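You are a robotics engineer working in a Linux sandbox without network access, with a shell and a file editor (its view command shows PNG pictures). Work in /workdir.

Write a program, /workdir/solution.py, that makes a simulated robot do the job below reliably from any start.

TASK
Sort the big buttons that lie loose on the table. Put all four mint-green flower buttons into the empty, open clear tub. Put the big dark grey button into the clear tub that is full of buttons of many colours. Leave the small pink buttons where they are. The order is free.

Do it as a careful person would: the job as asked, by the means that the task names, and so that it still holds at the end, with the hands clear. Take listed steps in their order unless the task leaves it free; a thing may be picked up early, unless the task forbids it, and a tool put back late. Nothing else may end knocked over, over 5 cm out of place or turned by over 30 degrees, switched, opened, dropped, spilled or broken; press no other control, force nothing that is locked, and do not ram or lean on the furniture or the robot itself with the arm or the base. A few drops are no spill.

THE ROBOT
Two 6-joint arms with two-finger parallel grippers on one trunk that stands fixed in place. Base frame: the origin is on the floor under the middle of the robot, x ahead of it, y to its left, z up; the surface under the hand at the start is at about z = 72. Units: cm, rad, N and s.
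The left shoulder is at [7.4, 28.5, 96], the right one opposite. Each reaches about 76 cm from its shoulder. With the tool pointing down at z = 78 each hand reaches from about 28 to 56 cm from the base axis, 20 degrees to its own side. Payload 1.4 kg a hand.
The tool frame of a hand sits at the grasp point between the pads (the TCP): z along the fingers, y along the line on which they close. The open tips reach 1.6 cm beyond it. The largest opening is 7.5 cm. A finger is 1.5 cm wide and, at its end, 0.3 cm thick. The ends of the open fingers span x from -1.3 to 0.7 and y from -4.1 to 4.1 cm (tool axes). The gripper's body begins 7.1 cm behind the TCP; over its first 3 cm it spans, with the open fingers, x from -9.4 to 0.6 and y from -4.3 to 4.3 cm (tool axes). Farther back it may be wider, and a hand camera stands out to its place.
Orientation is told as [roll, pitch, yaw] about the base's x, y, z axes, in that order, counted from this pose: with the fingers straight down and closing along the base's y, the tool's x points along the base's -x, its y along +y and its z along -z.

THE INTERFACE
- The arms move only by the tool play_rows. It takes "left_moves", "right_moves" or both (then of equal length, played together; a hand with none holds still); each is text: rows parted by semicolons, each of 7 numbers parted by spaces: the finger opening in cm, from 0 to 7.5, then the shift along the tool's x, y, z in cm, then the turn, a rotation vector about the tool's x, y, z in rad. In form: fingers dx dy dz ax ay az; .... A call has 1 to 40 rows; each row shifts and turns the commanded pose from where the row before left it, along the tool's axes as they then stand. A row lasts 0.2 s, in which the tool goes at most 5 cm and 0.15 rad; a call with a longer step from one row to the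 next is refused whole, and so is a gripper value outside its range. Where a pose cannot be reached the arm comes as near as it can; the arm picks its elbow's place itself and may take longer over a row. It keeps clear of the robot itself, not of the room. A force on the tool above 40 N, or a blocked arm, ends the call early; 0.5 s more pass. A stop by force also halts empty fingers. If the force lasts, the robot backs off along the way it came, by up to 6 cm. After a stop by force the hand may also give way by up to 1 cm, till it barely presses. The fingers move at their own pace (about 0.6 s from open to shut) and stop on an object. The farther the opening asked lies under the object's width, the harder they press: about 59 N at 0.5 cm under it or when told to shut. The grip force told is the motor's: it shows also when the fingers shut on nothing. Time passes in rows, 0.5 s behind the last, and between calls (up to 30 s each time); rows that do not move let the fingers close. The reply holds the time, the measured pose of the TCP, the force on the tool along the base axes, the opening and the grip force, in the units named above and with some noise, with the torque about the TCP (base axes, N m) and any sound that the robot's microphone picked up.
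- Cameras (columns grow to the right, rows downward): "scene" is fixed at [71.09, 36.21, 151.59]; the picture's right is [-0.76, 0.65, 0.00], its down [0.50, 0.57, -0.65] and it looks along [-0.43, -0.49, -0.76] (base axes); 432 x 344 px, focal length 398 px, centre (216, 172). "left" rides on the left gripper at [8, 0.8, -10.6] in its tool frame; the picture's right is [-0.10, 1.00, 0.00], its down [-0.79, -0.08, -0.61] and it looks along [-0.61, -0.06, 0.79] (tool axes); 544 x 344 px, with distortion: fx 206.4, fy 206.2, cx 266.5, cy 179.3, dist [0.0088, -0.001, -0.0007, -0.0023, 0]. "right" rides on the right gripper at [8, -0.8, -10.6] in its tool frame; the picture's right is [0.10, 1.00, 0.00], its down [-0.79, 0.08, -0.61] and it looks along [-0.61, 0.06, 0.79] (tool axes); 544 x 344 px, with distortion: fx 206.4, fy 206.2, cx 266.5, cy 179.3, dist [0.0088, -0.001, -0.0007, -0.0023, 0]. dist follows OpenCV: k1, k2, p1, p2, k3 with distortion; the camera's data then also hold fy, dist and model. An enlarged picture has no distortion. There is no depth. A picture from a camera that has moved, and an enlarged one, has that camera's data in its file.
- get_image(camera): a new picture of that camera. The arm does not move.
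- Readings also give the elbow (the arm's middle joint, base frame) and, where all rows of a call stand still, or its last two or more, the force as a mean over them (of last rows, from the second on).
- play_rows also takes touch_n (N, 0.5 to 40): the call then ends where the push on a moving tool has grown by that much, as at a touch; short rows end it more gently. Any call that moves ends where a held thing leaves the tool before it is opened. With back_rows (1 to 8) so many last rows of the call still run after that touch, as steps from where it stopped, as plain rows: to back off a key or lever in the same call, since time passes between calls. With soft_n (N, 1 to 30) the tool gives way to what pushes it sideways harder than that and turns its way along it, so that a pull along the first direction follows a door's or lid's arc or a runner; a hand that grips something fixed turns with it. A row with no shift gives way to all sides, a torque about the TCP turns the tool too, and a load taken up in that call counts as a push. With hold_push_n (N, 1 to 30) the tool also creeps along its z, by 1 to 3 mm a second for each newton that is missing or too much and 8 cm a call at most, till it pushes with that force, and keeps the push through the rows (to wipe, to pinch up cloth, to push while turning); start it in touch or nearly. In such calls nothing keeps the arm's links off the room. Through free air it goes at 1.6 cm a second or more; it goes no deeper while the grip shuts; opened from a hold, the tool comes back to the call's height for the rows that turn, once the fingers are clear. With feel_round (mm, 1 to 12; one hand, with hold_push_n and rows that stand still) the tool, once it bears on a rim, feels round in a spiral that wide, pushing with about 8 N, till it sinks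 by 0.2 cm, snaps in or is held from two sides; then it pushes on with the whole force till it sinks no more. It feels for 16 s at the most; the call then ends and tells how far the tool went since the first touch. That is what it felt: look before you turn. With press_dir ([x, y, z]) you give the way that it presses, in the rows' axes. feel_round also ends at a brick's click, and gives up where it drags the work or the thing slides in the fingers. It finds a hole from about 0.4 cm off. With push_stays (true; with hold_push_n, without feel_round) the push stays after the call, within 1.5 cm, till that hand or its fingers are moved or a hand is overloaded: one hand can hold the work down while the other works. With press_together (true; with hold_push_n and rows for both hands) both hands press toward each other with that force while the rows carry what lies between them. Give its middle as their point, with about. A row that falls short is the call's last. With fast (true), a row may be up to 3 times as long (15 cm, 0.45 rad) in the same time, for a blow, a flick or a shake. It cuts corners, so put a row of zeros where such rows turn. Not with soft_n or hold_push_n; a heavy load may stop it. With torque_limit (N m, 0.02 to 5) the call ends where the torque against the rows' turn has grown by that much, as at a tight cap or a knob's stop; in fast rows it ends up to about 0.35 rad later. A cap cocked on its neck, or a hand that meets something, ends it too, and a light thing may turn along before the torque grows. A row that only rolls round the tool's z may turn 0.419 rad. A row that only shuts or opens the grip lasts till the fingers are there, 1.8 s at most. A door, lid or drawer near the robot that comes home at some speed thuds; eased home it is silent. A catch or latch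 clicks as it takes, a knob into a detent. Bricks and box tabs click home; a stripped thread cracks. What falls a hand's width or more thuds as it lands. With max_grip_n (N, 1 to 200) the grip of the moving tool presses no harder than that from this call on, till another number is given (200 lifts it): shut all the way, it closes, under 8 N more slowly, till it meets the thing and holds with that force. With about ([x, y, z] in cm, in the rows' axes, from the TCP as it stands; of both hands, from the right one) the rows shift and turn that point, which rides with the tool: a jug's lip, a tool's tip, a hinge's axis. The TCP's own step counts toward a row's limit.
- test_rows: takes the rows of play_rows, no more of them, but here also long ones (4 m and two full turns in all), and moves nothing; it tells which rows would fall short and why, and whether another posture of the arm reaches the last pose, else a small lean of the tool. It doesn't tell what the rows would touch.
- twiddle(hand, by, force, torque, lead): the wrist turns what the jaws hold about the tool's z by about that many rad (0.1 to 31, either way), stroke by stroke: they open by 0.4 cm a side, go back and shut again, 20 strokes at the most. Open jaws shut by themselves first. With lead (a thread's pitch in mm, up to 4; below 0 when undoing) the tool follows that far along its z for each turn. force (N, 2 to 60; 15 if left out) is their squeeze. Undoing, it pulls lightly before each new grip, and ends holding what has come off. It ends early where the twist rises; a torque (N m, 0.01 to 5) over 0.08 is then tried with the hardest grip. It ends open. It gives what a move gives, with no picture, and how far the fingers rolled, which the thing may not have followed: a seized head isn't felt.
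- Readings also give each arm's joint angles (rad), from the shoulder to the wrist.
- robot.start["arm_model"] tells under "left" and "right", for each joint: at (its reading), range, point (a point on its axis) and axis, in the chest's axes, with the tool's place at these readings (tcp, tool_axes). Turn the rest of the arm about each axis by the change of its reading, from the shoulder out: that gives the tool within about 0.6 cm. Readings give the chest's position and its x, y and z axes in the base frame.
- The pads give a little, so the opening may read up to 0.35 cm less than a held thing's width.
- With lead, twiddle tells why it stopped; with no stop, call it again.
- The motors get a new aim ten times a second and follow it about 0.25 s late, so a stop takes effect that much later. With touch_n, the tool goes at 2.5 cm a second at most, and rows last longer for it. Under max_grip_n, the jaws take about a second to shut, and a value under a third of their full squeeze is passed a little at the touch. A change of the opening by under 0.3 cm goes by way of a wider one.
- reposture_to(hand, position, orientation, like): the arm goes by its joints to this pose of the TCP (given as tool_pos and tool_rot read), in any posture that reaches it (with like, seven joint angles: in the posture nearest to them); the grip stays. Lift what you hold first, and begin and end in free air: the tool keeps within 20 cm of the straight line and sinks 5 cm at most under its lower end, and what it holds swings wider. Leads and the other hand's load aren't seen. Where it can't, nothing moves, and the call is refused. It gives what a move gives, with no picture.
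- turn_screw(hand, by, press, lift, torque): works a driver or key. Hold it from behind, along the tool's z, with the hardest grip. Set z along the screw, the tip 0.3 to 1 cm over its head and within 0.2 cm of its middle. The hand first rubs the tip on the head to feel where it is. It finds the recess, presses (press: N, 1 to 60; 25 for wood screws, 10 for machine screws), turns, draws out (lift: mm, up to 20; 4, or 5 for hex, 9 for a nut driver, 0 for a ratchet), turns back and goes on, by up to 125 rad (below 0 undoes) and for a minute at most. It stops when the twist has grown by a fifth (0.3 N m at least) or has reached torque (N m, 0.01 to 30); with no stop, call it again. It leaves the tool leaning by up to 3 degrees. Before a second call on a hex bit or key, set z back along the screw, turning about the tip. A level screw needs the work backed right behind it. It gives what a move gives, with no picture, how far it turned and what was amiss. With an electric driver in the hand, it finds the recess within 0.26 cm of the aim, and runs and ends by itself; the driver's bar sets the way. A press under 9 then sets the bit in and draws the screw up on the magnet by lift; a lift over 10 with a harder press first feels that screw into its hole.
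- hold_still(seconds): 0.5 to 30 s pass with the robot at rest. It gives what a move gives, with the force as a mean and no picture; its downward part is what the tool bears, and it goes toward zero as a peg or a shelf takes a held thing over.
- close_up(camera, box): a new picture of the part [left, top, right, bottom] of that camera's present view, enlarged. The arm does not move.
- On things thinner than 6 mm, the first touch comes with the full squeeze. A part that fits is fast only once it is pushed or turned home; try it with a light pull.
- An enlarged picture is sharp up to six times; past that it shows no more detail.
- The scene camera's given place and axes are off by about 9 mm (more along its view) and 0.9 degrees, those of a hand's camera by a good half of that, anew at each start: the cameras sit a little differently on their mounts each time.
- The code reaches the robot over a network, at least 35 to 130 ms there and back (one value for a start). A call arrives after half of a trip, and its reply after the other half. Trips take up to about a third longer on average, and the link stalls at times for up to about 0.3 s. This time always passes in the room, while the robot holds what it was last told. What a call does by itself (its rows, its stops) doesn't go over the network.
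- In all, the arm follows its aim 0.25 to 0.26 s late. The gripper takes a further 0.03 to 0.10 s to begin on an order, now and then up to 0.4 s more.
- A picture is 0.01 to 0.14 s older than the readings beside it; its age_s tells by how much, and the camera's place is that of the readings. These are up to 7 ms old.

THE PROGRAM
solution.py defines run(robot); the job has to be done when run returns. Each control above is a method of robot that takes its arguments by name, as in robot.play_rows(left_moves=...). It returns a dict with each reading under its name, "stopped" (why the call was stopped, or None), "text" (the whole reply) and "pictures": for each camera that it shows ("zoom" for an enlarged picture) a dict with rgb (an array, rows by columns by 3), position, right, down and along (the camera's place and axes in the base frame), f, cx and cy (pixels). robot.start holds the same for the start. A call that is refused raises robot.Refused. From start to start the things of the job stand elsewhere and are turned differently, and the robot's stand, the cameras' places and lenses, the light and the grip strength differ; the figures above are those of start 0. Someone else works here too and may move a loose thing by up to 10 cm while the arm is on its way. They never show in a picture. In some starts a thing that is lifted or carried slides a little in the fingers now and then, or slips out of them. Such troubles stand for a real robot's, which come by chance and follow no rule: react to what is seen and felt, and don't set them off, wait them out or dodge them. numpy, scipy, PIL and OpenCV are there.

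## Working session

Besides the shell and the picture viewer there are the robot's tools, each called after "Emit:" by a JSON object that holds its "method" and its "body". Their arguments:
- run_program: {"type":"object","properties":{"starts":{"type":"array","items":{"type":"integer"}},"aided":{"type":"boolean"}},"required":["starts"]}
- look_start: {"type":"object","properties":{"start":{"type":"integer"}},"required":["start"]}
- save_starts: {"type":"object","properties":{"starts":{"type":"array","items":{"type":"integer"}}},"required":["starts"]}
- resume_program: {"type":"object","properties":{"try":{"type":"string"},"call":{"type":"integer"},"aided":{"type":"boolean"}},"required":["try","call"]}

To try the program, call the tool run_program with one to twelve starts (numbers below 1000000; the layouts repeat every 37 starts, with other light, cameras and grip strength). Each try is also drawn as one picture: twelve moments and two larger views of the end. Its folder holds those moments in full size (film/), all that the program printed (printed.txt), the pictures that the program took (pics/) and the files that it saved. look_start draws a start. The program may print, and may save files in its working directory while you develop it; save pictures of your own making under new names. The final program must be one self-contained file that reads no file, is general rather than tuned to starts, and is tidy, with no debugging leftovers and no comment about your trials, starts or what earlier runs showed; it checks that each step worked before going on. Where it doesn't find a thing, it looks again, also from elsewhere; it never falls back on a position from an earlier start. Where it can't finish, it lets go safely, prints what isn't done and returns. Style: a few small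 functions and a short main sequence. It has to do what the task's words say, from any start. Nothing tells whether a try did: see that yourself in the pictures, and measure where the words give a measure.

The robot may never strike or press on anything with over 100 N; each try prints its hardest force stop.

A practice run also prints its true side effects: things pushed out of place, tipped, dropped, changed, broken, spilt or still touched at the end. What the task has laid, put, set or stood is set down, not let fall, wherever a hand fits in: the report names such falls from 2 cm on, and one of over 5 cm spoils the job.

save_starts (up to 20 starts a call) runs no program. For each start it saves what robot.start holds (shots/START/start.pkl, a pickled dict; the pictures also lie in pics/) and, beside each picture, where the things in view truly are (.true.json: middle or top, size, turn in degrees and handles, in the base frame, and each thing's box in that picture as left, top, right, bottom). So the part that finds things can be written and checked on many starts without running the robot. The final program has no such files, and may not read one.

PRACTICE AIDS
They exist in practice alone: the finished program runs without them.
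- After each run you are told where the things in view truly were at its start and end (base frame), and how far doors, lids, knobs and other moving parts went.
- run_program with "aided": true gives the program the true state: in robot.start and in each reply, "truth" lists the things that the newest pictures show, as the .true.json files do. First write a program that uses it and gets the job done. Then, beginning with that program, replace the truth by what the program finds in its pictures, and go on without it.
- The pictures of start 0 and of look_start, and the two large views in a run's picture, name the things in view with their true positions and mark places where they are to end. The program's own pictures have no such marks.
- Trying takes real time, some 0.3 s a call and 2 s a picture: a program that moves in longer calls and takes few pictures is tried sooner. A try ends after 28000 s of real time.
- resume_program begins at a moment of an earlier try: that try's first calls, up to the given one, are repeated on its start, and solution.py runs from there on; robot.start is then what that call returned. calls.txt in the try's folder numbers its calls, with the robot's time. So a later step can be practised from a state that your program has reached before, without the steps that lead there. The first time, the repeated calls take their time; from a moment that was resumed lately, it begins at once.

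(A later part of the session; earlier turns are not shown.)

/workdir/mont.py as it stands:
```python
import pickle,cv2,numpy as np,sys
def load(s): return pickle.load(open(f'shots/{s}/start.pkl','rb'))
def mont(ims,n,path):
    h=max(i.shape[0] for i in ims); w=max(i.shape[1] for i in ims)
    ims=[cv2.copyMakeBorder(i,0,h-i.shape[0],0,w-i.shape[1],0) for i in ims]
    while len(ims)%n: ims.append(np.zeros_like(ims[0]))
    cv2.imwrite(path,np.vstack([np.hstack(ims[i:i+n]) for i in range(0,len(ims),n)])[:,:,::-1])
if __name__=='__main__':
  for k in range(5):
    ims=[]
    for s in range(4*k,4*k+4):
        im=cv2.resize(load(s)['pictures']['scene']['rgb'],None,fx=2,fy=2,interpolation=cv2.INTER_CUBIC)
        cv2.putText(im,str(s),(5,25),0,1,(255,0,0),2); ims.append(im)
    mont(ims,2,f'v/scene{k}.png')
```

Emit:
{"method": "run_program", "body": {"starts": [100,101,102,103,104,105,106,107,108,109,110,111]}}

```text
start 100: the program ran to its end; ended at 1174 s after 1152 calls; force stops 0; side effects: none; picture: runs/019_start100/film.png
truly, at the start (base frame, cm): 18 mm spare flower button middle [36.3, -2.7, 72.2], turned 69.0 degrees; sorting tub middle [25.6, -25.4, 74.0], turned 119.0 degrees; 18 mm spare flower button middle [22.4, -3.3, 72.2], turned -35.0 degrees; 18 mm spare flower button middle [26.8, -37.7, 72.2], turned -147.0 degrees; 18 mm spare button middle [40.9, 26.9, 72.2], turned -33.0 degrees; mixed button tub top [33.2, 10.2, 72.2], turned 40.0 degrees; sorting tub lid middle [48.5, -27.5, 72.3], turned -6.0 degrees; shirt button tub lid middle [53.0, -39.0, 75.9], turned -82.0 degrees; empty zip bag middle [54.7, 55.8, 72.1], its own corners [[50.1, 53.9, 72.1], [54.4, 50.9, 72.1], [58.8, 57.3, 72.1], [54.6, 60.3,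 72.4]], 100% lying open; unzipped bag middle [54.9, 37.3, 72.1], its own corners [[56.9, 41.8, 72.1], [51.7, 41.1, 72.0], [52.8, 33.4, 72.1], [57.9, 34.1, 72.1]], 100% lying open; empty zip bag middle [51.2, 62.4, 72.2], its own corners [[46.6, 64.0, 72.0], [47.7, 58.9, 72.1], [55.3, 60.6, 72.3], [54.2, 65.7, 72.3]], 100% lying open; shirt button tub middle [53.0, -39.0, 74.0], turned -82.0 degrees; empty zip bag middle [51.9, 63.1, 72.3], its own corners [[49.5, 67.5, 72.0], [46.9, 63.0, 72.1], [53.7, 59.1, 72.3], [56.3, 63.6, 72.3]], 100% lying open; 12.5 mm button middle [46.6, 25.7, 72.2], turned -50.0 degrees; empty zip bag middle [53.8, 63.2, 72.1], its own corners [[54.2, 68.1, 72.1], [49.6, 65.6, 72.0], [53.3, 58.8, 72.1], [57.8, 61.2, 72.1]], 100% lying open; empty zip bag middle [55.5, 63.6, 72.1], its own corners [[50.9, 61.8, 72.0], [55.0, 58.6, 72.0], [59.7, 64.8, 72.0], [55.6, 68.0, 72.1]], 100% lying open
truly, at the end (base frame, cm): 18 mm spare flower button middle [26.4, -25.7, 72.4], turned 157.0 degrees; sorting tub middle [25.6, -25.4, 74.0], turned 119.0 degrees; 18 mm spare flower button middle [24.9, -26.7, 72.4], turned 7.0 degrees; 18 mm spare flower button middle [24.9, -24.8, 72.4], turned 169.0 degrees; 18 mm spare button middle [31.8, 11.8, 73.2], turned -93.0 degrees; mixed button tub top [33.2, 10.2, 72.2], turned 40.0 degrees; shirt button tub lid middle [53.0, -39.0, 75.9], turned -82.0 degrees; 11 mm shirt button middle [51.4, -40.4, 72.4], turned -41.0 degrees; thread spool middle [42.0, -71.0, 74.1], turned -90.0 degrees; 11 mm shirt button middle [51.2, -37.6, 72.4], turned -86.0 degrees; 15 mm button middle [31.4, 16.0, 72.7], turned -150.0 degrees; shirt button tub middle [53.0, -39.0, 74.0], turned -82.0 degrees; 12.5 mm button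 middle [30.4, 15.2, 72.4], turned -126.0 degrees; 15 mm button middle [32.6, 15.5, 72.7], turned -49.0 degrees; 15 mm flower button middle [30.7, 14.5, 72.8], turned -19.0 degrees; 12.5 mm domed button middle [28.6, 13.9, 72.6], turned -171.0 degrees
truly, parts that move: scale tare button slides from 0 (shut) to 2 (open) mm: -0 at the start, -0 to -0 on the way, -0 at the end
A step failed: no mint button is under the fingers.
A step failed: a mint button is not where it was.
A step failed: a mint button is not where it was.
A step failed: a mint button is not where it was.
A step failed: a mint button is not where it was.
A step failed: no mint button is under the fingers.
A step failed: a mint button is not where it was.
A step failed: a mint button is not where it was.
Not done. Buttons not set down in their tubs: {'mint': 1}.

start 101: the program ran to its end; ended at 429 s after 309 calls; force stops 0; side effects: none; picture: runs/019_start101/film.png
truly, at the start (base frame, cm): 18 mm spare flower button middle [49.4, -9.4, 72.2], turned -104.0 degrees; sorting tub middle [47.6, -22.7, 74.0], turned 180.0 degrees; 18 mm spare flower button middle [18.9, -10.1, 72.2], turned -54.0 degrees; 18 mm spare flower button middle [21.1, -21.7, 72.2], turned -173.0 degrees; 18 mm spare flower button middle [24.0, -45.1, 72.2], turned 42.0 degrees; 18 mm spare button middle [39.3, 24.2, 72.2], turned -72.0 degrees; mixed button tub top [34.0, 5.2, 72.2], turned -122.0 degrees; mixed button tub middle [34.0, 5.2, 74.3], turned -122.0 degrees; 12.5 mm flower button middle [29.3, 4.4, 72.8], turned 22.0 degrees; 12.5 mm domed button middle [32.4, 2.9, 73.2], turned 170.0 degrees; 10 mm button middle [31.1, 3.6, 72.9], turned -169.0 degrees; 12.5 mm button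 middle [30.1, 5.3, 72.8], turned -83.0 degrees; 15 mm button middle [29.6, 6.7, 72.8], turned 19.0 degrees; 15 mm domed button middle [29.1, 5.6, 72.7], turned 55.0 degrees; 15 mm flower button middle [31.3, 5.9, 72.8], turned 73.0 degrees; 15 mm domed button middle [27.9, 6.1, 72.5], turned -55.0 degrees
truly, at the end (base frame, cm): 18 mm spare flower button middle [47.5, -19.9, 72.4], turned -145.0 degrees; sorting tub middle [47.6, -22.5, 74.0], turned 180.0 degrees; 18 mm spare flower button middle [46.1, -21.5, 72.6], turned -130.0 degrees; 18 mm spare flower button middle [47.3, -22.2, 72.4], turned 115.0 degrees; 18 mm spare flower button middle [46.9, -24.3, 72.4], turned 86.0 degrees; 18 mm spare button middle [33.8, 5.3, 73.5], turned -95.0 degrees; mixed button tub top [34.0, 5.2, 72.2], turned -122.0 degrees; shirt button tub lid middle [53.0, -49.0, 75.9], turned -82.0 degrees; sorting tub lid middle [48.5, -37.5, 72.3], turned -6.0 degrees; shirt button tub middle [53.0, -49.0, 74.0], turned -82.0 degrees; 12.5 mm flower button middle [30.6, 10.6, 72.7], turned -41.0 degrees; 15 mm flower button middle [32.0, 10.1, 73.1], turned -85.0 degrees; 12.5 mm domed button middle [31.0, 10.4, 72.4], turned -126.0 degrees; 15 mm flower button middle [31.9, 10.0, 72.8], turned -40.0 degrees; unzipped bag middle [54.9, 27.3, 72.1], its own corners [[56.9, 31.8, 72.1], [51.7, 31.1, 72.0], [52.8, 23.4, 72.1], [57.9, 24.1, 72.1]], 100% lying open; 12.5 mm domed button middle [30.6, 9.3, 72.5], turned 138.0 degrees
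All big buttons are in their tubs.

start 102: the program ran to its end; ended at 419 s after 304 calls; force stops 0; side effects: none; picture: runs/019_start102/film.png
truly, at the start (base frame, cm): 18 mm spare flower button middle [40.0, -1.4, 72.2], turned -170.0 degrees; sorting tub middle [28.5, -13.5, 74.0], turned 141.0 degrees; 18 mm spare flower button middle [48.8, -7.0, 72.2], turned 147.0 degrees; 18 mm spare flower button middle [38.2, -15.0, 72.2], turned 141.0 degrees; 18 mm spare flower button middle [39.2, -35.3, 72.2], turned 166.0 degrees; 18 mm spare button middle [39.1, 32.0, 72.2], turned 101.0 degrees; mixed button tub top [40.3, 10.6, 72.2], turned 101.0 degrees; 12.5 mm domed button middle [35.9, 11.5, 73.0], turned -83.0 degrees; 15 mm flower button middle [35.3, 10.5, 72.8], turned 42.0 degrees; 12.5 mm button middle [36.0, 9.2, 72.9], turned 103.0 degrees; 15 mm button middle [34.3, 11.8, 72.7], turned -89.0 degrees; mixed button tub middle [40.3, 10.6, 74.3], turned 101.0 degrees; 12.5 mm domed button middle [34.8, 8.3, 72.6], turned -110.0 degrees; 15 mm button middle [35.4, 12.6, 72.7], turned 12.0 degrees; 15 mm domed button middle [35.1, 9.1, 72.6], turned -82.0 degrees; 12.5 mm domed button middle [36.5, 11.9, 72.8], turned -113.0 degrees
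truly, at the end (base frame, cm): 18 mm spare flower button middle [29.5, -13.8, 72.6], turned -52.0 degrees; sorting tub middle [28.5, -13.5, 74.0], turned 141.0 degrees; 18 mm spare flower button middle [26.7, -15.7, 72.4], turned -173.0 degrees; 18 mm spare flower button middle [28.2, -14.6, 72.4], turned -94.0 degrees; 18 mm spare flower button middle [27.7, -12.8, 72.4], turned 137.0 degrees; 18 mm spare button middle [39.0, 10.5, 73.1], turned 118.0 degrees; mixed button tub top [40.3, 10.6, 72.2], turned 101.0 degrees; 15 mm button middle [35.4, 12.6, 72.7], turned 12.0 degrees; 12.5 mm button middle [51.6, 25.7, 72.2], turned -50.0 degrees; 15 mm flower button middle [37.8, 13.2, 73.0], turned 132.0 degrees; thread spool middle [47.0, -71.0, 74.1], turned -90.0 degrees; 15 mm button middle [34.3, 11.8, 72.7], turned -89.0 degrees; 15 mm button middle [37.9, 13.2, 72.7], turned 30.0 degrees; 12.5 mm button middle [35.5, 12.4, 72.4], turned -12.0 degrees; 12.5 mm button middle [37.4, 13.1, 72.4], turned 154.0 degrees; 12.5 mm domed button middle [39.9, 13.4, 73.2], turned 33.0 degrees
truly, parts that move: scale tare button slides from 0 (shut) to 2 (open) mm: -0 at the start, -0 to -0 on the way, -0 at the end
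All big buttons are in their tubs.

start 103: the program ran to its end; ended at 401 s after 278 calls; force stops 0; side effects: none; picture: runs/019_start103/film.png
truly, at the start (base frame, cm): 18 mm spare flower button middle [43.8, -5.2, 72.2], turned -100.0 degrees; sorting tub middle [34.3, -15.6, 74.0], turned 79.0 degrees; 18 mm spare flower button middle [41.3, -4.8, 72.2], turned -42.0 degrees; 18 mm spare flower button middle [34.2, -1.3, 72.2], turned 99.0 degrees; 18 mm spare flower button middle [44.3, -30.2, 72.2], turned -152.0 degrees; 18 mm spare button middle [44.2, 24.4, 72.2], turned 170.0 degrees; mixed button tub top [34.8, 11.0, 72.2], turned 104.0 degrees; mixed button tub middle [34.8, 11.0, 74.3], turned 104.0 degrees; 15 mm flower button middle [34.1, 9.3, 73.0], turned -13.0 degrees; 12.5 mm flower button middle [32.7, 9.7, 72.9], turned 88.0 degrees; 12.5 mm button middle [33.0, 8.4, 72.9], turned 173.0 degrees; 12.5 mm button middle [30.6, 9.3, 72.9], turned 107.0 degrees; 15 mm flower button middle [34.2, 7.7, 73.0], turned -157.0 degrees; 12.5 mm domed button middle [34.2, 13.7, 73.2], turned 37.0 degrees; 15 mm flower button middle [32.1, 13.4, 73.0], turned 136.0 degrees; 12.5 mm flower button middle [32.2, 10.8, 72.8], turned -29.0 degrees
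truly, at the end (base frame, cm): 18 mm spare flower button middle [31.2, -14.9, 72.4], turned -142.0 degrees; sorting tub middle [34.3, -15.6, 74.0], turned 79.0 degrees; 18 mm spare flower button middle [35.3, -16.3, 72.6], turned 128.0 degrees; 18 mm spare flower button middle [34.0, -16.3, 72.4], turned -72.0 degrees; 18 mm spare button middle [31.6, 11.8, 73.2], turned 107.0 degrees; mixed button tub top [34.8, 11.0, 72.2], turned 104.0 degrees; 15 mm flower button middle [32.1, 13.4, 73.0], turned 136.0 degrees; 12.5 mm domed button middle [34.2, 13.7, 73.2], turned 37.0 degrees; 15 mm button middle [32.2, 13.5, 72.7], turned 34.0 degrees; 12.5 mm button middle [34.7, 14.1, 72.7], turned -120.0 degrees; 12.5 mm flower button middle [37.5, 15.0, 72.8], turned -111.0 degrees; 10 mm button middle [35.6, 14.2, 72.9], turned 58.0 degrees; 15 mm button middle [29.7, 12.8, 72.7], turned 15.0 degrees; 12.5 mm button middle [31.8, 13.4, 72.4], turned 157.0 degrees; 15 mm domed button middle [33.7, 13.3, 73.0], turned -119.0 degrees; 12.5 mm button middle [36.9, 14.6, 72.4], turned 13.0 degrees
truly, parts that move: scale tare button slides from 0 (shut) to 2 (open) mm: -0 at the start, -0 to -0 on the way, -0 at the end
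All big buttons are in their tubs.

start 104: the program ran to its end; ended at 540 s after 360 calls; force stops 0; side effects: none; picture: runs/019_start104/film.png
truly, at the start (base frame, cm): 18 mm spare flower button middle [37.2, -7.9, 72.2], turned 154.0 degrees; sorting tub middle [56.5, -8.1, 74.0], turned 173.0 degrees; 18 mm spare flower button middle [32.0, -7.2, 72.2], turned -138.0 degrees; 18 mm spare flower button middle [33.4, -12.7, 72.2], turned -127.0 degrees; 18 mm spare flower button middle [37.7, -35.0, 72.2], turned -145.0 degrees; 18 mm spare button middle [38.1, 16.0, 72.2], turned -144.0 degrees; mixed button tub top [40.1, 7.9, 72.2], turned 75.0 degrees; 10 mm button middle [33.8, 6.5, 72.6], turned -22.0 degrees; 12.5 mm domed button middle [34.2, 8.3, 72.6], turned -136.0 degrees; 12.5 mm flower button middle [34.4, 6.5, 72.7], turned 75.0 degrees; 12.5 mm button middle [35.6, 8.5, 72.9], turned 77.0 degrees; 12.5 mm button middle [35.6, 6.2, 72.9], turned 145.0 degrees; 15 mm domed button middle [34.8, 8.9, 72.6], turned -109.0 degrees; 15 mm flower button middle [35.5, 10.0, 72.8], turned 16.0 degrees; 15 mm domed button middle [35.6, 7.5, 72.7], turned 178.0 degrees; 15 mm button middle [35.3, 11.6, 72.7], turned -115.0 degrees
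truly, at the end (base frame, cm): 18 mm spare flower button middle [56.3, -7.1, 72.7], turned 114.0 degrees; sorting tub middle [56.5, -7.9, 74.0], turned 173.0 degrees; 18 mm spare flower button middle [57.9, -8.9, 72.4], turned 170.0 degrees; 18 mm spare flower button middle [55.9, -9.0, 72.4], turned -144.0 degrees; 18 mm spare button middle [39.8, 7.7, 73.3], turned 127.0 degrees; mixed button tub top [40.1, 7.9, 72.2], turned 75.0 degrees
truly, parts that move: scale tare button slides from 0 (shut) to 2 (open) mm: -0 at the start, -0 to -0 on the way, -0 at the end
A step failed: no grey button is under the fingers.
All big buttons are in their tubs.

start 105: the program ran to its end; ended at 430 s after 293 calls; force stops 0; side effects: none; picture: runs/019_start105/film.png
truly, at the start (base frame, cm): 18 mm spare flower button middle [47.2, -6.8, 72.2], turned -20.0 degrees; sorting tub middle [37.2, -23.1, 74.0], turned -36.0 degrees; 18 mm spare flower button middle [31.5, -2.0, 72.2], turned -101.0 degrees; 18 mm spare flower button middle [27.3, -1.4, 72.2], turned 49.0 degrees; 18 mm spare flower button middle [32.6, -33.4, 72.2], turned 113.0 degrees; 18 mm spare button middle [46.7, 19.2, 72.2], turned 100.0 degrees; mixed button tub top [40.2, 8.3, 72.2], turned 58.0 degrees; 10 mm button middle [33.8, 8.9, 72.6], turned -39.0 degrees; 12.5 mm flower button middle [34.3, 8.6, 72.7], turned 57.0 degrees; 12.5 mm button middle [35.4, 8.0, 72.9], turned 128.0 degrees; 12.5 mm flower button middle [34.7, 8.1, 72.4], turned -163.0 degrees; 12.5 mm domed button middle [34.7, 10.4, 72.6], turned -153.0 degrees; 15 mm flower button middle [36.2, 7.4, 72.7], turned 89.0 degrees; 15 mm domed button middle [35.8, 9.3, 72.7], turned 161.0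 degrees; 12.5 mm button middle [36.1, 10.2, 72.9], turned 60.0 degrees; 15 mm flower button middle [37.4, 6.5, 73.0], turned 157.0 degrees
truly, at the end (base frame, cm): 18 mm spare flower button middle [37.4, -23.9, 72.6], turned 0.0 degrees; sorting tub middle [37.2, -23.1, 74.0], turned -36.0 degrees; 18 mm spare flower button middle [35.8, -25.0, 72.5], turned -99.0 degrees; 18 mm spare flower button middle [36.9, -22.3, 72.6], turned -36.0 degrees; 18 mm spare flower button middle [36.2, -23.4, 72.4], turned 95.0 degrees; 18 mm spare button middle [39.8, 8.2, 73.3], turned 78.0 degrees; mixed button tub top [40.2, 8.3, 72.2], turned 58.0 degrees; shirt button tub lid middle [58.0, -44.0, 75.9], turned -82.0 degrees; sorting tub lid middle [53.5, -32.5, 72.3], turned -6.0 degrees; 15 mm button middle [36.7, 13.3, 72.7], turned -133.0 degrees; shirt button tub middle [58.0, -44.0, 74.0], turned -82.0 degrees; 15 mm button middle [38.0, 13.2, 72.7], turned -31.0 degrees; 12.5 mm button middle [36.0, 12.2, 72.4], turned -108.0 degrees; 15 mm flower button middle [36.5, 11.7, 72.8], turned -2.0 degrees; 12.5 mm domed button middle [37.7, 12.0, 73.0], turned -126.0 degrees; 10 mm button middle [37.2, 11.7, 72.4], turned 76.0 degrees
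truly, parts that move: scale tare button slides from 0 (shut) to 2 (open) mm: -0 at the start, -0 to -0 on the way, -0 at the end
All big buttons are in their tubs.

start 106: the program ran to its end; ended at 393 s after 269 calls; force stops 0; side effects: none; picture: runs/019_start106/film.png
truly, at the start (base frame, cm): 18 mm spare flower button middle [54.1, -12.9, 72.2], turned 78.0 degrees; sorting tub middle [32.9, -22.1, 74.0], turned 108.0 degrees; 18 mm spare flower button middle [41.1, -5.8, 72.2], turned -121.0 degrees; 18 mm spare flower button middle [41.0, -17.7, 72.2], turned 167.0 degrees; 18 mm spare flower button middle [46.8, -32.4, 72.2], turned -121.0 degrees; 18 mm spare button middle [37.0, 21.3, 72.2], turned -111.0 degrees; mixed button tub top [45.7, 5.1, 72.2], turned -173.0 degrees; 12.5 mm flower button middle [42.1, 8.2, 72.8], turned -29.0 degrees; 12.5 mm domed button middle [42.9, 4.9, 73.2], turned 119.0 degrees; 12.5 mm button middle [42.4, 7.6, 72.4], turned 96.0 degrees; 15 mm domed button middle [42.9, 9.1, 72.7], turned 4.0 degrees; 12.5 mm button middle [43.3, 8.2, 72.8], turned -133.0 degrees; 15 mm domed button middle [42.5, 10.4, 72.5], turned -106.0 degrees; 15 mm flower button middle [42.9, 2.7, 73.0], turned -142.0 degrees; 15 mm domed button middle [43.3, 4.3, 73.0], turned -36.0 degrees; 12.5 mm button middle [43.7, 7.0, 72.6], turned -177.0 degrees
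truly, at the end (base frame, cm): 18 mm spare flower button middle [34.0, -22.3, 72.7], turned 155.0 degrees; sorting tub middle [32.9, -22.1, 74.0], turned 108.0 degrees; 18 mm spare flower button middle [31.1, -22.4, 72.7], turned -44.0 degrees; 18 mm spare flower button middle [32.5, -22.0, 72.4], turned 57.0 degrees; 18 mm spare flower button middle [32.6, -22.8, 72.7], turned -11.0 degrees; 18 mm spare button middle [45.6, 5.7, 73.5], turned 178.0 degrees; mixed button tub top [45.7, 5.1, 72.2], turned -173.0 degrees
All big buttons are in their tubs.

start 107: the program ran to its end; ended at 412 s after 293 calls; force stops 0; side effects: none; picture: runs/019_start107/film.png
truly, at the start (base frame, cm): 18 mm spare flower button middle [47.8, -1.0, 72.2], turned 62.0 degrees; sorting tub middle [31.1, -17.7, 74.0], turned 45.0 degrees; 18 mm spare flower button middle [44.0, -4.9, 72.2], turned -134.0 degrees; 18 mm spare flower button middle [30.8, -0.5, 72.2], turned 61.0 degrees; 18 mm spare flower button middle [45.6, -36.8, 72.2], turned 40.0 degrees; 18 mm spare button middle [29.5, 21.7, 72.2], turned 171.0 degrees; mixed button tub top [35.8, 12.2, 72.2], turned 113.0 degrees; mixed button tub middle [35.8, 12.2, 74.3], turned 113.0 degrees; 12.5 mm button middle [33.3, 8.1, 72.9], turned -177.0 degrees; 12.5 mm button middle [31.9, 9.9, 72.9], turned 115.0 degrees; 15 mm flower button middle [35.7, 8.9, 73.0], turned -148.0 degrees; 12.5 mm button middle [34.4, 9.4, 72.9], turned -178.0 degrees; 15 mm flower button middle [35.3, 10.4, 73.0], turned -5.0 degrees; 12.5 mm flower button middle [32.2, 7.5, 72.7], turned 113.0 degrees; 12.5 mm flower button middle [33.9, 10.6, 72.9], turned 97.0 degrees; 15 mm flower button middle [34.3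, 8.3, 72.7], turned 144.0 degrees
truly, at the end (base frame, cm): 18 mm spare flower button middle [30.4, -17.4, 72.7], turned 63.0 degrees; sorting tub middle [31.1, -17.7, 74.0], turned 45.0 degrees; 18 mm spare flower button middle [32.3, -19.5, 72.4], turned -108.0 degrees; 18 mm spare button middle [33.6, 13.2, 73.4], turned 80.0 degrees; mixed button tub top [35.8, 12.2, 72.2], turned 113.0 degrees; shirt button tub lid middle [58.0, -44.0, 75.9], turned -82.0 degrees; 12.5 mm flower button middle [37.8, 16.5, 72.8], turned -103.0 degrees; 15 mm flower button middle [32.8, 14.2, 73.0], turned 144.0 degrees; 12.5 mm domed button middle [34.8, 14.8, 73.2], turned 45.0 degrees; 10 mm button middle [36.1, 15.5, 72.9], turned 66.0 degrees; 12.5 mm button middle [35.2, 15.2, 72.7], turned -112.0 degrees; 15 mm button middle [32.9, 14.2, 72.7], turned 42.0 degrees; 12.5 mm button middle [37.3, 16.1, 72.4], turned 22.0 degrees; 12.5 mm button middle [32.5, 14.1, 72.4], turned 166.0 degrees; 15 mm domed button middle [34.4, 14.3, 73.0], turned -110.0 degrees; 15 mm button middle [30.5, 13.2, 72.7], turned 24.0 degrees
truly, parts that move: scale tare button slides from 0 (shut) to 2 (open) mm: -0 at the start, -0 to -0 on the way, -0 at the end
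All big buttons are in their tubs.

start 108: the program ran to its end; ended at 426 s after 293 calls; force stops 0; side effects: none; picture: runs/019_start108/film.png
truly, at the start (base frame, cm): 18 mm spare flower button middle [54.6, -7.6, 72.2], turned 34.0 degrees; sorting tub middle [37.5, -20.5, 74.0], turned 97.0 degrees; 18 mm spare flower button middle [28.2, 3.7, 72.2], turned -64.0 degrees; 18 mm spare flower button middle [23.0, -1.6, 72.2], turned -166.0 degrees; 18 mm spare flower button middle [43.9, -34.1, 72.2], turned 176.0 degrees; 18 mm spare button middle [45.2, 33.5, 72.2], turned -168.0 degrees; mixed button tub top [40.1, 4.9, 72.2], turned -17.0 degrees; 12.5 mm button middle [38.6, 9.4, 72.9], turned 53.0 degrees; 15 mm flower button middle [37.6, 7.1, 73.0], turned 82.0 degrees; 15 mm flower button middle [38.1, 8.6, 72.7], turned 14.0 degrees; 12.5 mm button middle [38.9, 7.8, 72.9], turned 52.0 degrees; 12.5 mm flower button middle [37.4, 5.9, 72.8], turned 144.0 degrees; 15 mm domed button middle [39.9, 9.4, 72.7], turned 86.0 degrees; 15 mm flower button middle [39.1, 6.4, 73.0], turned -135.0 degrees; 12.5 mm button middle [40.9, 9.3, 72.9], turned -15.0 degrees; mixed button tub middle [40.1, 4.9, 74.3], turned -17.0 degrees
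truly, at the end (base frame, cm): 18 mm spare flower button middle [38.6, -21.2, 72.7], turned 114.0 degrees; sorting tub middle [37.5, -20.5, 74.0], turned 97.0 degrees; 18 mm spare flower button middle [38.0, -20.0, 72.6], turned 152.0 degrees; 18 mm spare flower button middle [34.6, -20.9, 72.4], turned 136.0 degrees; 18 mm spare flower button middle [36.6, -20.4, 72.4], turned -169.0 degrees; 18 mm spare button middle [38.6, 4.4, 73.4], turned 166.0 degrees; mixed button tub top [40.1, 4.9, 72.2], turned -17.0 degrees; shirt button tub lid middle [58.0, -44.0, 75.9], turned -82.0 degrees; sorting tub lid middle [53.5, -32.5, 72.3], turned -6.0 degrees; 11 mm shirt button middle [56.2, -42.6, 72.4], turned -86.0 degrees; shirt button tub middle [58.0, -44.0, 74.0], turned -82.0 degrees; 11 mm shirt button middle [58.1, -42.7, 72.4], turned -90.0 degrees; scale tare button middle [53.7, -67.0, 73.9], slid to -0.0 (shut 0.0, open 0.2)
truly, parts that move: scale tare button slides from 0 (shut) to 2 (open) mm: -0 at the start, -0 to -0 on the way, -0 at the end
All big buttons are in their tubs.

start 109: the program ran to its end; ended at 555 s after 377 calls; force stops 0; side effects: none; picture: runs/019_start109/film.png
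truly, at the start (base frame, cm): 18 mm spare flower button middle [52.5, -12.4, 72.2], turned -11.0 degrees; sorting tub middle [38.7, -12.6, 74.0], turned 96.0 degrees; 18 mm spare flower button middle [26.3, 1.7, 72.2], turned -172.0 degrees; 18 mm spare flower button middle [24.6, -1.1, 72.2], turned -166.0 degrees; 18 mm spare flower button middle [29.9, -25.8, 72.2], turned 55.0 degrees; 18 mm spare button middle [45.3, 29.9, 72.2], turned -36.0 degrees; mixed button tub top [38.5, 10.4, 72.2], turned 109.0 degrees; 12.5 mm domed button middle [34.1, 10.7, 73.0], turned -75.0 degrees; mixed button tub middle [38.5, 10.4, 74.3], turned 109.0 degrees; 15 mm flower button middle [33.5, 9.6, 72.8], turned 50.0 degrees; 12.5 mm button middle [34.5, 8.4, 72.9], turned 111.0 degrees; 15 mm button middle [32.4, 10.8, 72.7], turned -81.0 degrees; 15 mm flower button middle [35.6, 12.6, 73.0], turned 140.0 degrees; 15 mm button middle [33.3, 11.7, 72.7], turned 20.0 degrees; 12.5 mm domed button middle [34.6, 11.1, 72.8], turned -105.0 degrees; 10 mm button middle [34.7, 9.9, 72.7], turned 90.0 degrees
truly, at the end (base frame, cm): 18 mm spare flower button middle [39.4, -11.8, 72.4], turned -111.0 degrees; sorting tub middle [38.7, -12.6, 74.0], turned 96.0 degrees; 18 mm spare flower button middle [36.5, -12.8, 72.4], turned 103.0 degrees; 18 mm spare flower button middle [38.8, -13.6, 72.4], turned -137.0 degrees; 18 mm spare flower button middle [40.2, -13.0, 72.6], turned -129.0 degrees; 18 mm spare button middle [38.6, 10.5, 73.5], turned -24.0 degrees; mixed button tub top [38.5, 10.4, 72.2], turned 109.0 degrees; shirt button tub lid middle [58.0, -44.0, 75.9], turned -82.0 degrees; sorting tub lid middle [53.5, -32.5, 72.3], turned -6.0 degrees; shirt button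 tub middle [58.0, -44.0, 74.0], turned -82.0 degrees; 15 mm flower button middle [35.6, 12.6, 73.0], turned 140.0 degrees; 15 mm button middle [33.3, 11.7, 72.7], turned 20.0 degrees; scale tare button middle [53.7, -67.0, 73.9], slid to -0.0 (shut 0.0, open 0.2); 15 mm button middle [35.7, 12.6, 72.7], turned 38.0 degrees; 12.5 mm domed button middle [37.7, 13.1, 73.2], turned 41.0 degrees; 12.5 mm button middle [35.3, 12.5, 72.4], turned 162.0 degrees
truly, parts that move: scale tare button slides from 0 (shut) to 2 (open) mm: -0 at the start, -0 to -0 on the way, -0 at the end
A step failed: no mint button is under the fingers.
All big buttons are in their tubs.

start 110: the program ran to its end; ended at 432 s after 296 calls; force stops 0; side effects: none; picture: runs/019_start110/film.png
truly, at the start (base frame, cm): 18 mm spare flower button middle [37.5, 0.7, 72.2], turned -48.0 degrees; sorting tub middle [54.6, -17.6, 74.0], turned -121.0 degrees; 18 mm spare flower button middle [36.2, -17.5, 72.2], turned -72.0 degrees; 18 mm spare flower button middle [33.3, -7.3, 72.2], turned 73.0 degrees; 18 mm spare flower button middle [32.5, -30.0, 72.2], turned 73.0 degrees; 18 mm spare button middle [41.1, 18.1, 72.2], turned 59.0 degrees; mixed button tub top [39.1, 11.5, 72.2], turned 90.0 degrees; 15 mm button middle [34.6, 14.4, 72.7], turned 1.0 degrees; 15 mm flower button middle [37.1, 14.5, 73.0], turned 121.0 degrees; 15 mm button middle [33.5, 13.8, 72.7], turned -100.0 degrees; 12.5 mm domed button middle [39.2, 14.3, 73.2], turned 22.0 degrees; 12.5 mm domed button middle [35.0, 13.2, 73.0], turned -94.0 degrees; 12.5 mm domed button middle [35.6, 13.5, 72.8], turned -124.0 degrees; 15 mm domed button middle [38.6, 14.0, 73.0], turned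 -133.0 degrees; sorting tub lid middle [58.5, -32.5, 72.3], turned -6.0 degrees; 10 mm button middle [40.7, 14.4, 72.9], turned 43.0 degrees
truly, at the end (base frame, cm): 18 mm spare flower button middle [51.8, -16.1, 72.4], turned -82.0 degrees; sorting tub middle [54.6, -17.6, 74.0], turned -121.0 degrees; 18 mm spare flower button middle [52.5, -18.0, 72.6], turned -37.0 degrees; 18 mm spare flower button middle [55.2, -19.0, 72.6], turned 64.0 degrees; 18 mm spare flower button middle [54.1, -18.0, 72.4], turned 131.0 degrees; 18 mm spare button middle [39.0, 11.2, 73.4], turned -28.0 degrees; mixed button tub top [39.1, 11.5, 72.2], turned 90.0 degrees; 15 mm button middle [34.6, 14.4, 72.7], turned 1.0 degrees; 15 mm button middle [33.5, 13.8, 72.7], turned -100.0 degrees; 15 mm flower button middle [37.1, 14.5, 73.0], turned 121.0 degrees; 15 mm button middle [37.2, 14.5, 72.7], turned 19.0 degrees; 12.5 mm button middle [36.8, 14.5, 72.4], turned 143.0 degrees; 12.5 mm domed button middle [35.0, 13.2, 73.0], turned -94.0 degrees; 12.5 mm domed button middle [35.6, 13.5, 72.8], turned -124.0 degrees; 15 mm flower button middle [35.9, 13.6, 72.5], turned -154.0 degrees; 12.5 mm button middle [33.5, 12.5, 72.4], turned -75.0 degrees
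All big buttons are in their tubs.

start 111: the program ran to its end; ended at 563 s after 399 calls; force stops 0; side effects: none; picture: runs/019_start111/film.png
truly, at the start (base frame, cm): 18 mm spare flower button middle [42.6, -15.3, 72.2], turned -51.0 degrees; sorting tub middle [53.5, -22.4, 74.0], turned -106.0 degrees; 18 mm spare flower button middle [41.2, -6.1, 72.2], turned 104.0 degrees; 18 mm spare flower button middle [31.0, -28.1, 72.2], turned -48.0 degrees; 18 mm spare flower button middle [25.5, -37.0, 72.2], turned 71.0 degrees; 18 mm spare button middle [33.7, 27.7, 72.2], turned -22.0 degrees; mixed button tub top [37.9, 5.1, 72.2], turned -67.0 degrees; 15 mm flower button middle [32.7, 6.3, 73.1], turned -30.0 degrees; 12.5 mm flower button middle [31.5, 5.4, 72.7], turned 14.0 degrees; 15 mm flower button middle [32.7, 6.1, 72.8], turned 14.0 degrees; 12.5 mm flower button middle [32.4, 3.5, 72.6], turned -38.0 degrees; 12.5 mm domed button middle [33.8, 4.6, 72.8], turned 159.0 degrees; 12.5 mm domed button middle [32.6, 4.6, 72.5], turned -167.0 degrees; 10 mm button middle [32.9, 2.3, 72.6], turned -133.0 degrees; 15 mm button middle [34.2, 2.4, 72.8], turned 74.0 degrees; 12.5 mm button middle [33.9, 5.8, 72.7], turned -59.0 degrees
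truly, at the end (base frame, cm): 18 mm spare flower button middle [50.8, -21.5, 72.4], turned -102.0 degrees; sorting tub middle [53.5, -22.4, 74.0], turned -106.0 degrees; 18 mm spare flower button middle [51.0, -23.1, 72.5], turned 152.0 degrees; 18 mm spare flower button middle [52.4, -22.4, 72.4], turned 16.0 degrees; 18 mm spare flower button middle [53.3, -22.9, 72.6], turned 177.0 degrees; 18 mm spare button middle [35.2, 5.7, 73.3], turned -83.0 degrees; mixed button tub top [37.9, 5.1, 72.2], turned -67.0 degrees; sorting tub lid middle [53.5, -37.5, 72.3], turned -6.0 degrees; shirt button tub lid middle [58.0, -49.0, 75.9], turned -82.0 degrees
truly, parts that move: scale tare button slides from 0 (shut) to 2 (open) mm: -0 at the start, -0 to -0 on the way, -0 at the end
A step failed: a mint button was not held.
A step failed: no mint button is under the fingers.
All big buttons are in their tubs.
```

View /workdir/runs/019_start100/film.png

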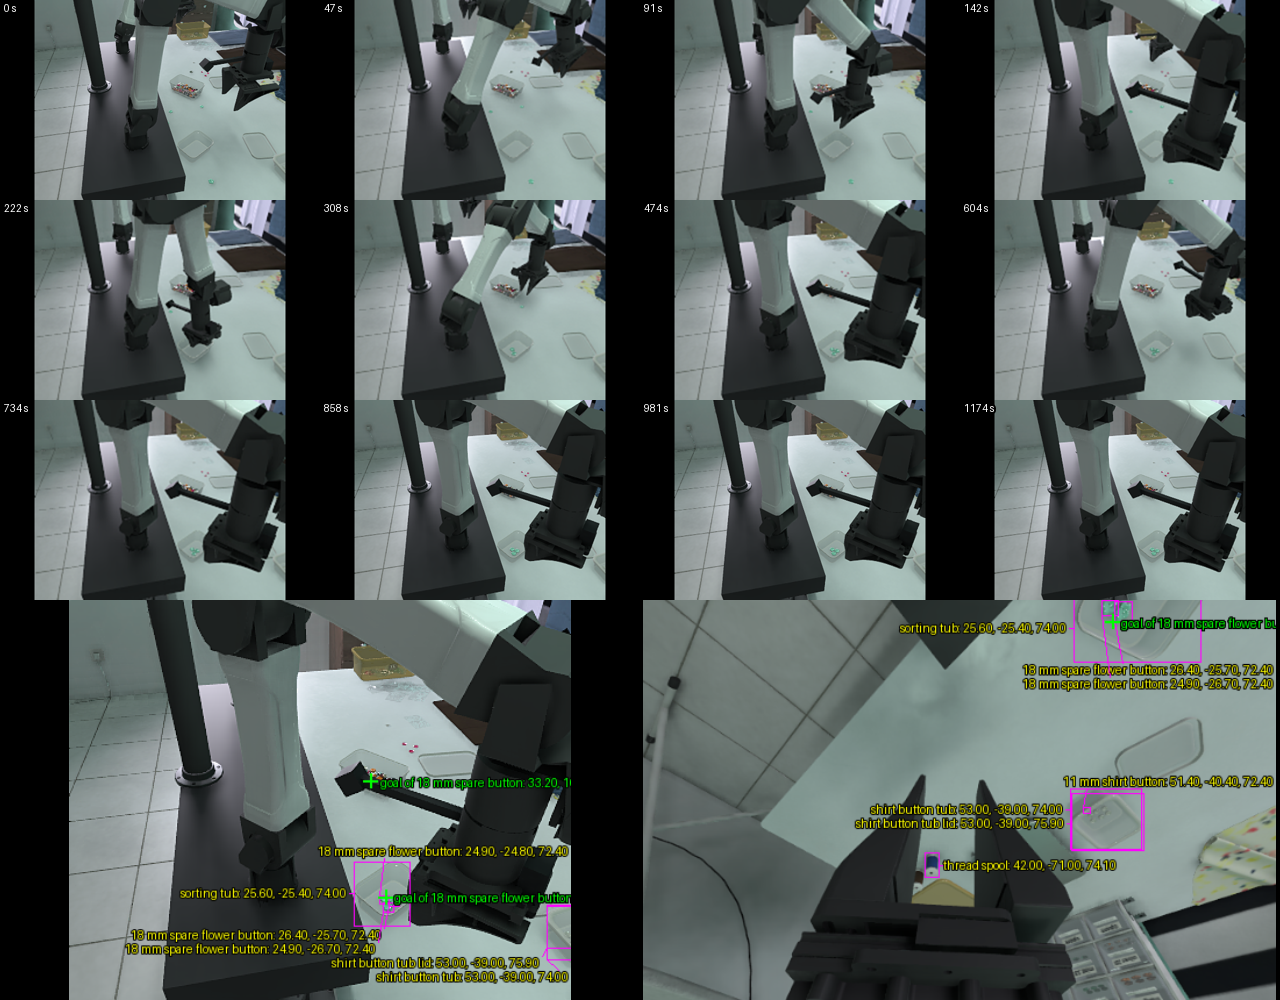

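```bash
cd /workdir && ls runs/019_start100/pics | grep png | tr '\n' ' ' | cut -c1-3000; echo; cat zm.py; cat lib.py; head -5 runs/019_start100/calls.txt | cut -c1-200
```

```text
000_left.png 000_right.png 000_scene.png 006_scene.png 007_zoom.png 008_zoom.png 009_zoom.png 010_zoom.png 011_zoom.png 012_zoom.png 014_left.png 016_left.png 019_left.png 021_left.png 023_left.png 026_left.png 028_left.png 031_left.png 036_right.png 038_right.png 041_right.png 043_right.png 045_right.png 048_right.png 050_right.png 053_right.png 062_left.png 070_right.png 079_left.png 090_zoom.png 097_zoom.png 1000_left.png 1002_left.png 1006_right.png 1008_right.png 1010_right.png 1012_right.png 1014_right.png 1016_right.png 1018_right.png 1020_right.png 1088_right.png 1095_scene.png 1096_zoom.png 1097_zoom.png 1098_zoom.png 1099_zoom.png 1100_zoom.png 1101_zoom.png 1103_left.png 1105_left.png 1107_left.png 1109_left.png 1111_left.png 1113_left.png 1115_left.png 1117_left.png 111_zoom.png 1121_right.png 1123_right.png 1125_right.png 1127_right.png 1129_right.png 1131_right.png 1133_right.png 1135_right.png 119_left.png 1204_right.png 133_left.png 140_right.png 154_zoom.png 162_zoom.png 170_right.png 187_right.png 194_right.png 213_zoom.png 219_right.png 231_zoom.png 238_zoom.png 246_right.png 262_right.png 267_right.png 277_zoom.png 285_zoom.png 292_right.png 309_right.png 316_scene.png 317_zoom.png 318_zoom.png 319_zoom.png 320_zoom.png 321_zoom.png 322_zoom.png 324_left.png 326_left.png 328_left.png 330_left.png 332_left.png 334_left.png 336_left.png 339_left.png 343_right.png 345_right.png 347_right.png 349_right.png 351_right.png 353_right.png 356_right.png 358_right.png 408_right.png 416_scene.png 417_zoom.png 418_zoom.png 419_zoom.png 420_zoom.png 421_zoom.png 422_zoom.png 424_left.png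 426_left.png 428_left.png 430_left.png 432_left.png 434_left.png 436_left.png 438_left.png 443_right.png 445_right.png 447_right.png 449_right.png 451_right.png 453_right.png 455_right.png 457_right.png 512_right.png 519_scene.png 520_zoom.png 521_zoom.png 522_zoom.png 523_zoom.png 524_zoom.png 525_zoom.png 527_left.png 529_left.png 531_left.png 533_left.png 535_left.png 537_left.png 539_left.png 541_left.png 545_right.png 547_right.png 550_right.png 552_right.png 554_right.png 556_right.png 558_right.png 560_right.png 572_scene.png 573_zoom.png 574_zoom.png 575_zoom.png 576_zoom.png 577_zoom.png 578_zoom.png 580_left.png 582_left.png 584_left.png 586_left.png 588_left.png 590_left.png 592_left.png 594_left.png 598_right.png 600_right.png 602_right.png 604_right.png 607_right.png 609_right.png 611_right.png 613_right.png 674_right.png 681_scene.png 682_zoom.png 683_zoom.png 684_zoom.png 685_zoom.png 686_zoom.png 687_zoom.png 689_left.png 691_left.png 693_left.png 695_left.png 697_left.png 699_left.png 701_left.png 703_left.png 707_right.png 709_right.png 711_right.png 713_right.png 715_right.png 717_right.png 720_right.png 722_right.png 783_right.png 790_scene.png 791_zoom.png 792_zoom.png 793_zoom.png 794_zoom.png 795_zoom.png 796_zoom.png 798_left.png 800_left.png 802_left.png 804_left.png 806_left.png 808_left.png 810_left.png 812_left.png 816_right.png 

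import sys,glob,json,cv2,numpy as np,os
# montage of hand close-ups in final-build runs
ims=[]
for r in sys.argv[1:]:
    for f in sorted(glob.glob(f'runs/{r}/pics/*_zoom.png'),key=lambda f:int(os.path.basename(f).split('_')[0])):
        d=json.load(open(f[:-3]+'json'))
        if d['position'][2]<100:
            im=cv2.resize(cv2.imread(f),(218,138),interpolation=cv2.INTER_AREA)
            cv2.putText(im,r[9:]+':'+os.path.basename(f)[:3],(2,12),0,0.4,(0,0,255),1); ims.append(im)
n=8
ims+=[0*ims[0]]*(-len(ims)%n)
cv2.imwrite('v/a.png',np.vstack([np.hstack(ims[i:i+n]) for i in range(0,len(ims),n)]))
from mont import *
import glob,re,time
src=''.join(open(f).read() for f in sorted(glob.glob('src/*.py')) if 'z_dev' not in f)
exec(src)
say=print; keep=trace=lambda *a:None
np.set_printoptions(precision=2,suppress=True,linewidth=200)
def loadrun(run):
    st,V=pickle.load(open(f'runs/{run}/log.pkl','rb'))
    class R: start=st
    arms={s:Arm(R,s) for s in('left','right')}
    out=[]
    for d in V:
        v=View.__new__(View); v.__dict__.update(d); v.image=np.log(d['rgb']+8.,dtype='f4'); v.arm=arms.get(d['side']); out.append(v)
    return st,list(arms.values()),out
def show(run,ids,n=3,path='v/a.png',mask=True,scale=1):
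    V=loadrun(run)[2]; ims=[]
    for i in ids:
        im=V[i].rgb.copy()
        if mask: cv2.drawContours(im,cv2.findContours(1-V[i].free,0,1)[0],-1,(255,255,0),1)
        if V[i].tag=='scene' and len(ids)>2: im=cv2.resize(im,(432,344),interpolation=cv2.INTER_AREA)
        if scale!=1: im=cv2.resize(im,None,fx=scale,fy=scale,interpolation=cv2.INTER_AREA)
        cv2.putText(im,str(i),(5,25),0,.8,(255,0,0),2); ims.append(im)
    mont(ims,n,path)
if __name__=='__main__':
    ids=[int(a) for a in sys.argv[2:]]; show(sys.argv[1],ids,min(3,len(ids)))
1 2.0 s play_rows
2 4.3 s play_rows
3 6.7 s play_rows
4 9.1 s play_rows
5 9.2 s get_image
```

```bash
cd /workdir && cat > pm.py <<'E'
import sys,glob,cv2,numpy as np
# montage of given pictures of a run: pm.py RUN ids [cols]
ims=[]
for sp in sys.argv[1:]:
    r,ids=sp.split(':')
    for i in ids.split(','):
        f=glob.glob(f'runs/{r}/pics/{int(i):03d}_*.png')[0]
        im=cv2.resize(cv2.imread(f),(544,344)); cv2.putText(im,r[9:]+':'+i,(4,20),0,0.6,(0,0,255),2); ims.append(im)
n=min(3,len(ims))
ims+=[0*ims[0]]*(-len(ims)%n)
cv2.imwrite('v/a.png',np.vstack([np.hstack(ims[i:i+n]) for i in range(0,len(ims),n)]))
E
python3 pm.py 019_start100:43,45,194,213,219,408,512,674,783; grep -i "flower" runs/016_start26/*.txt | head -3
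```

```text
(no output)
```

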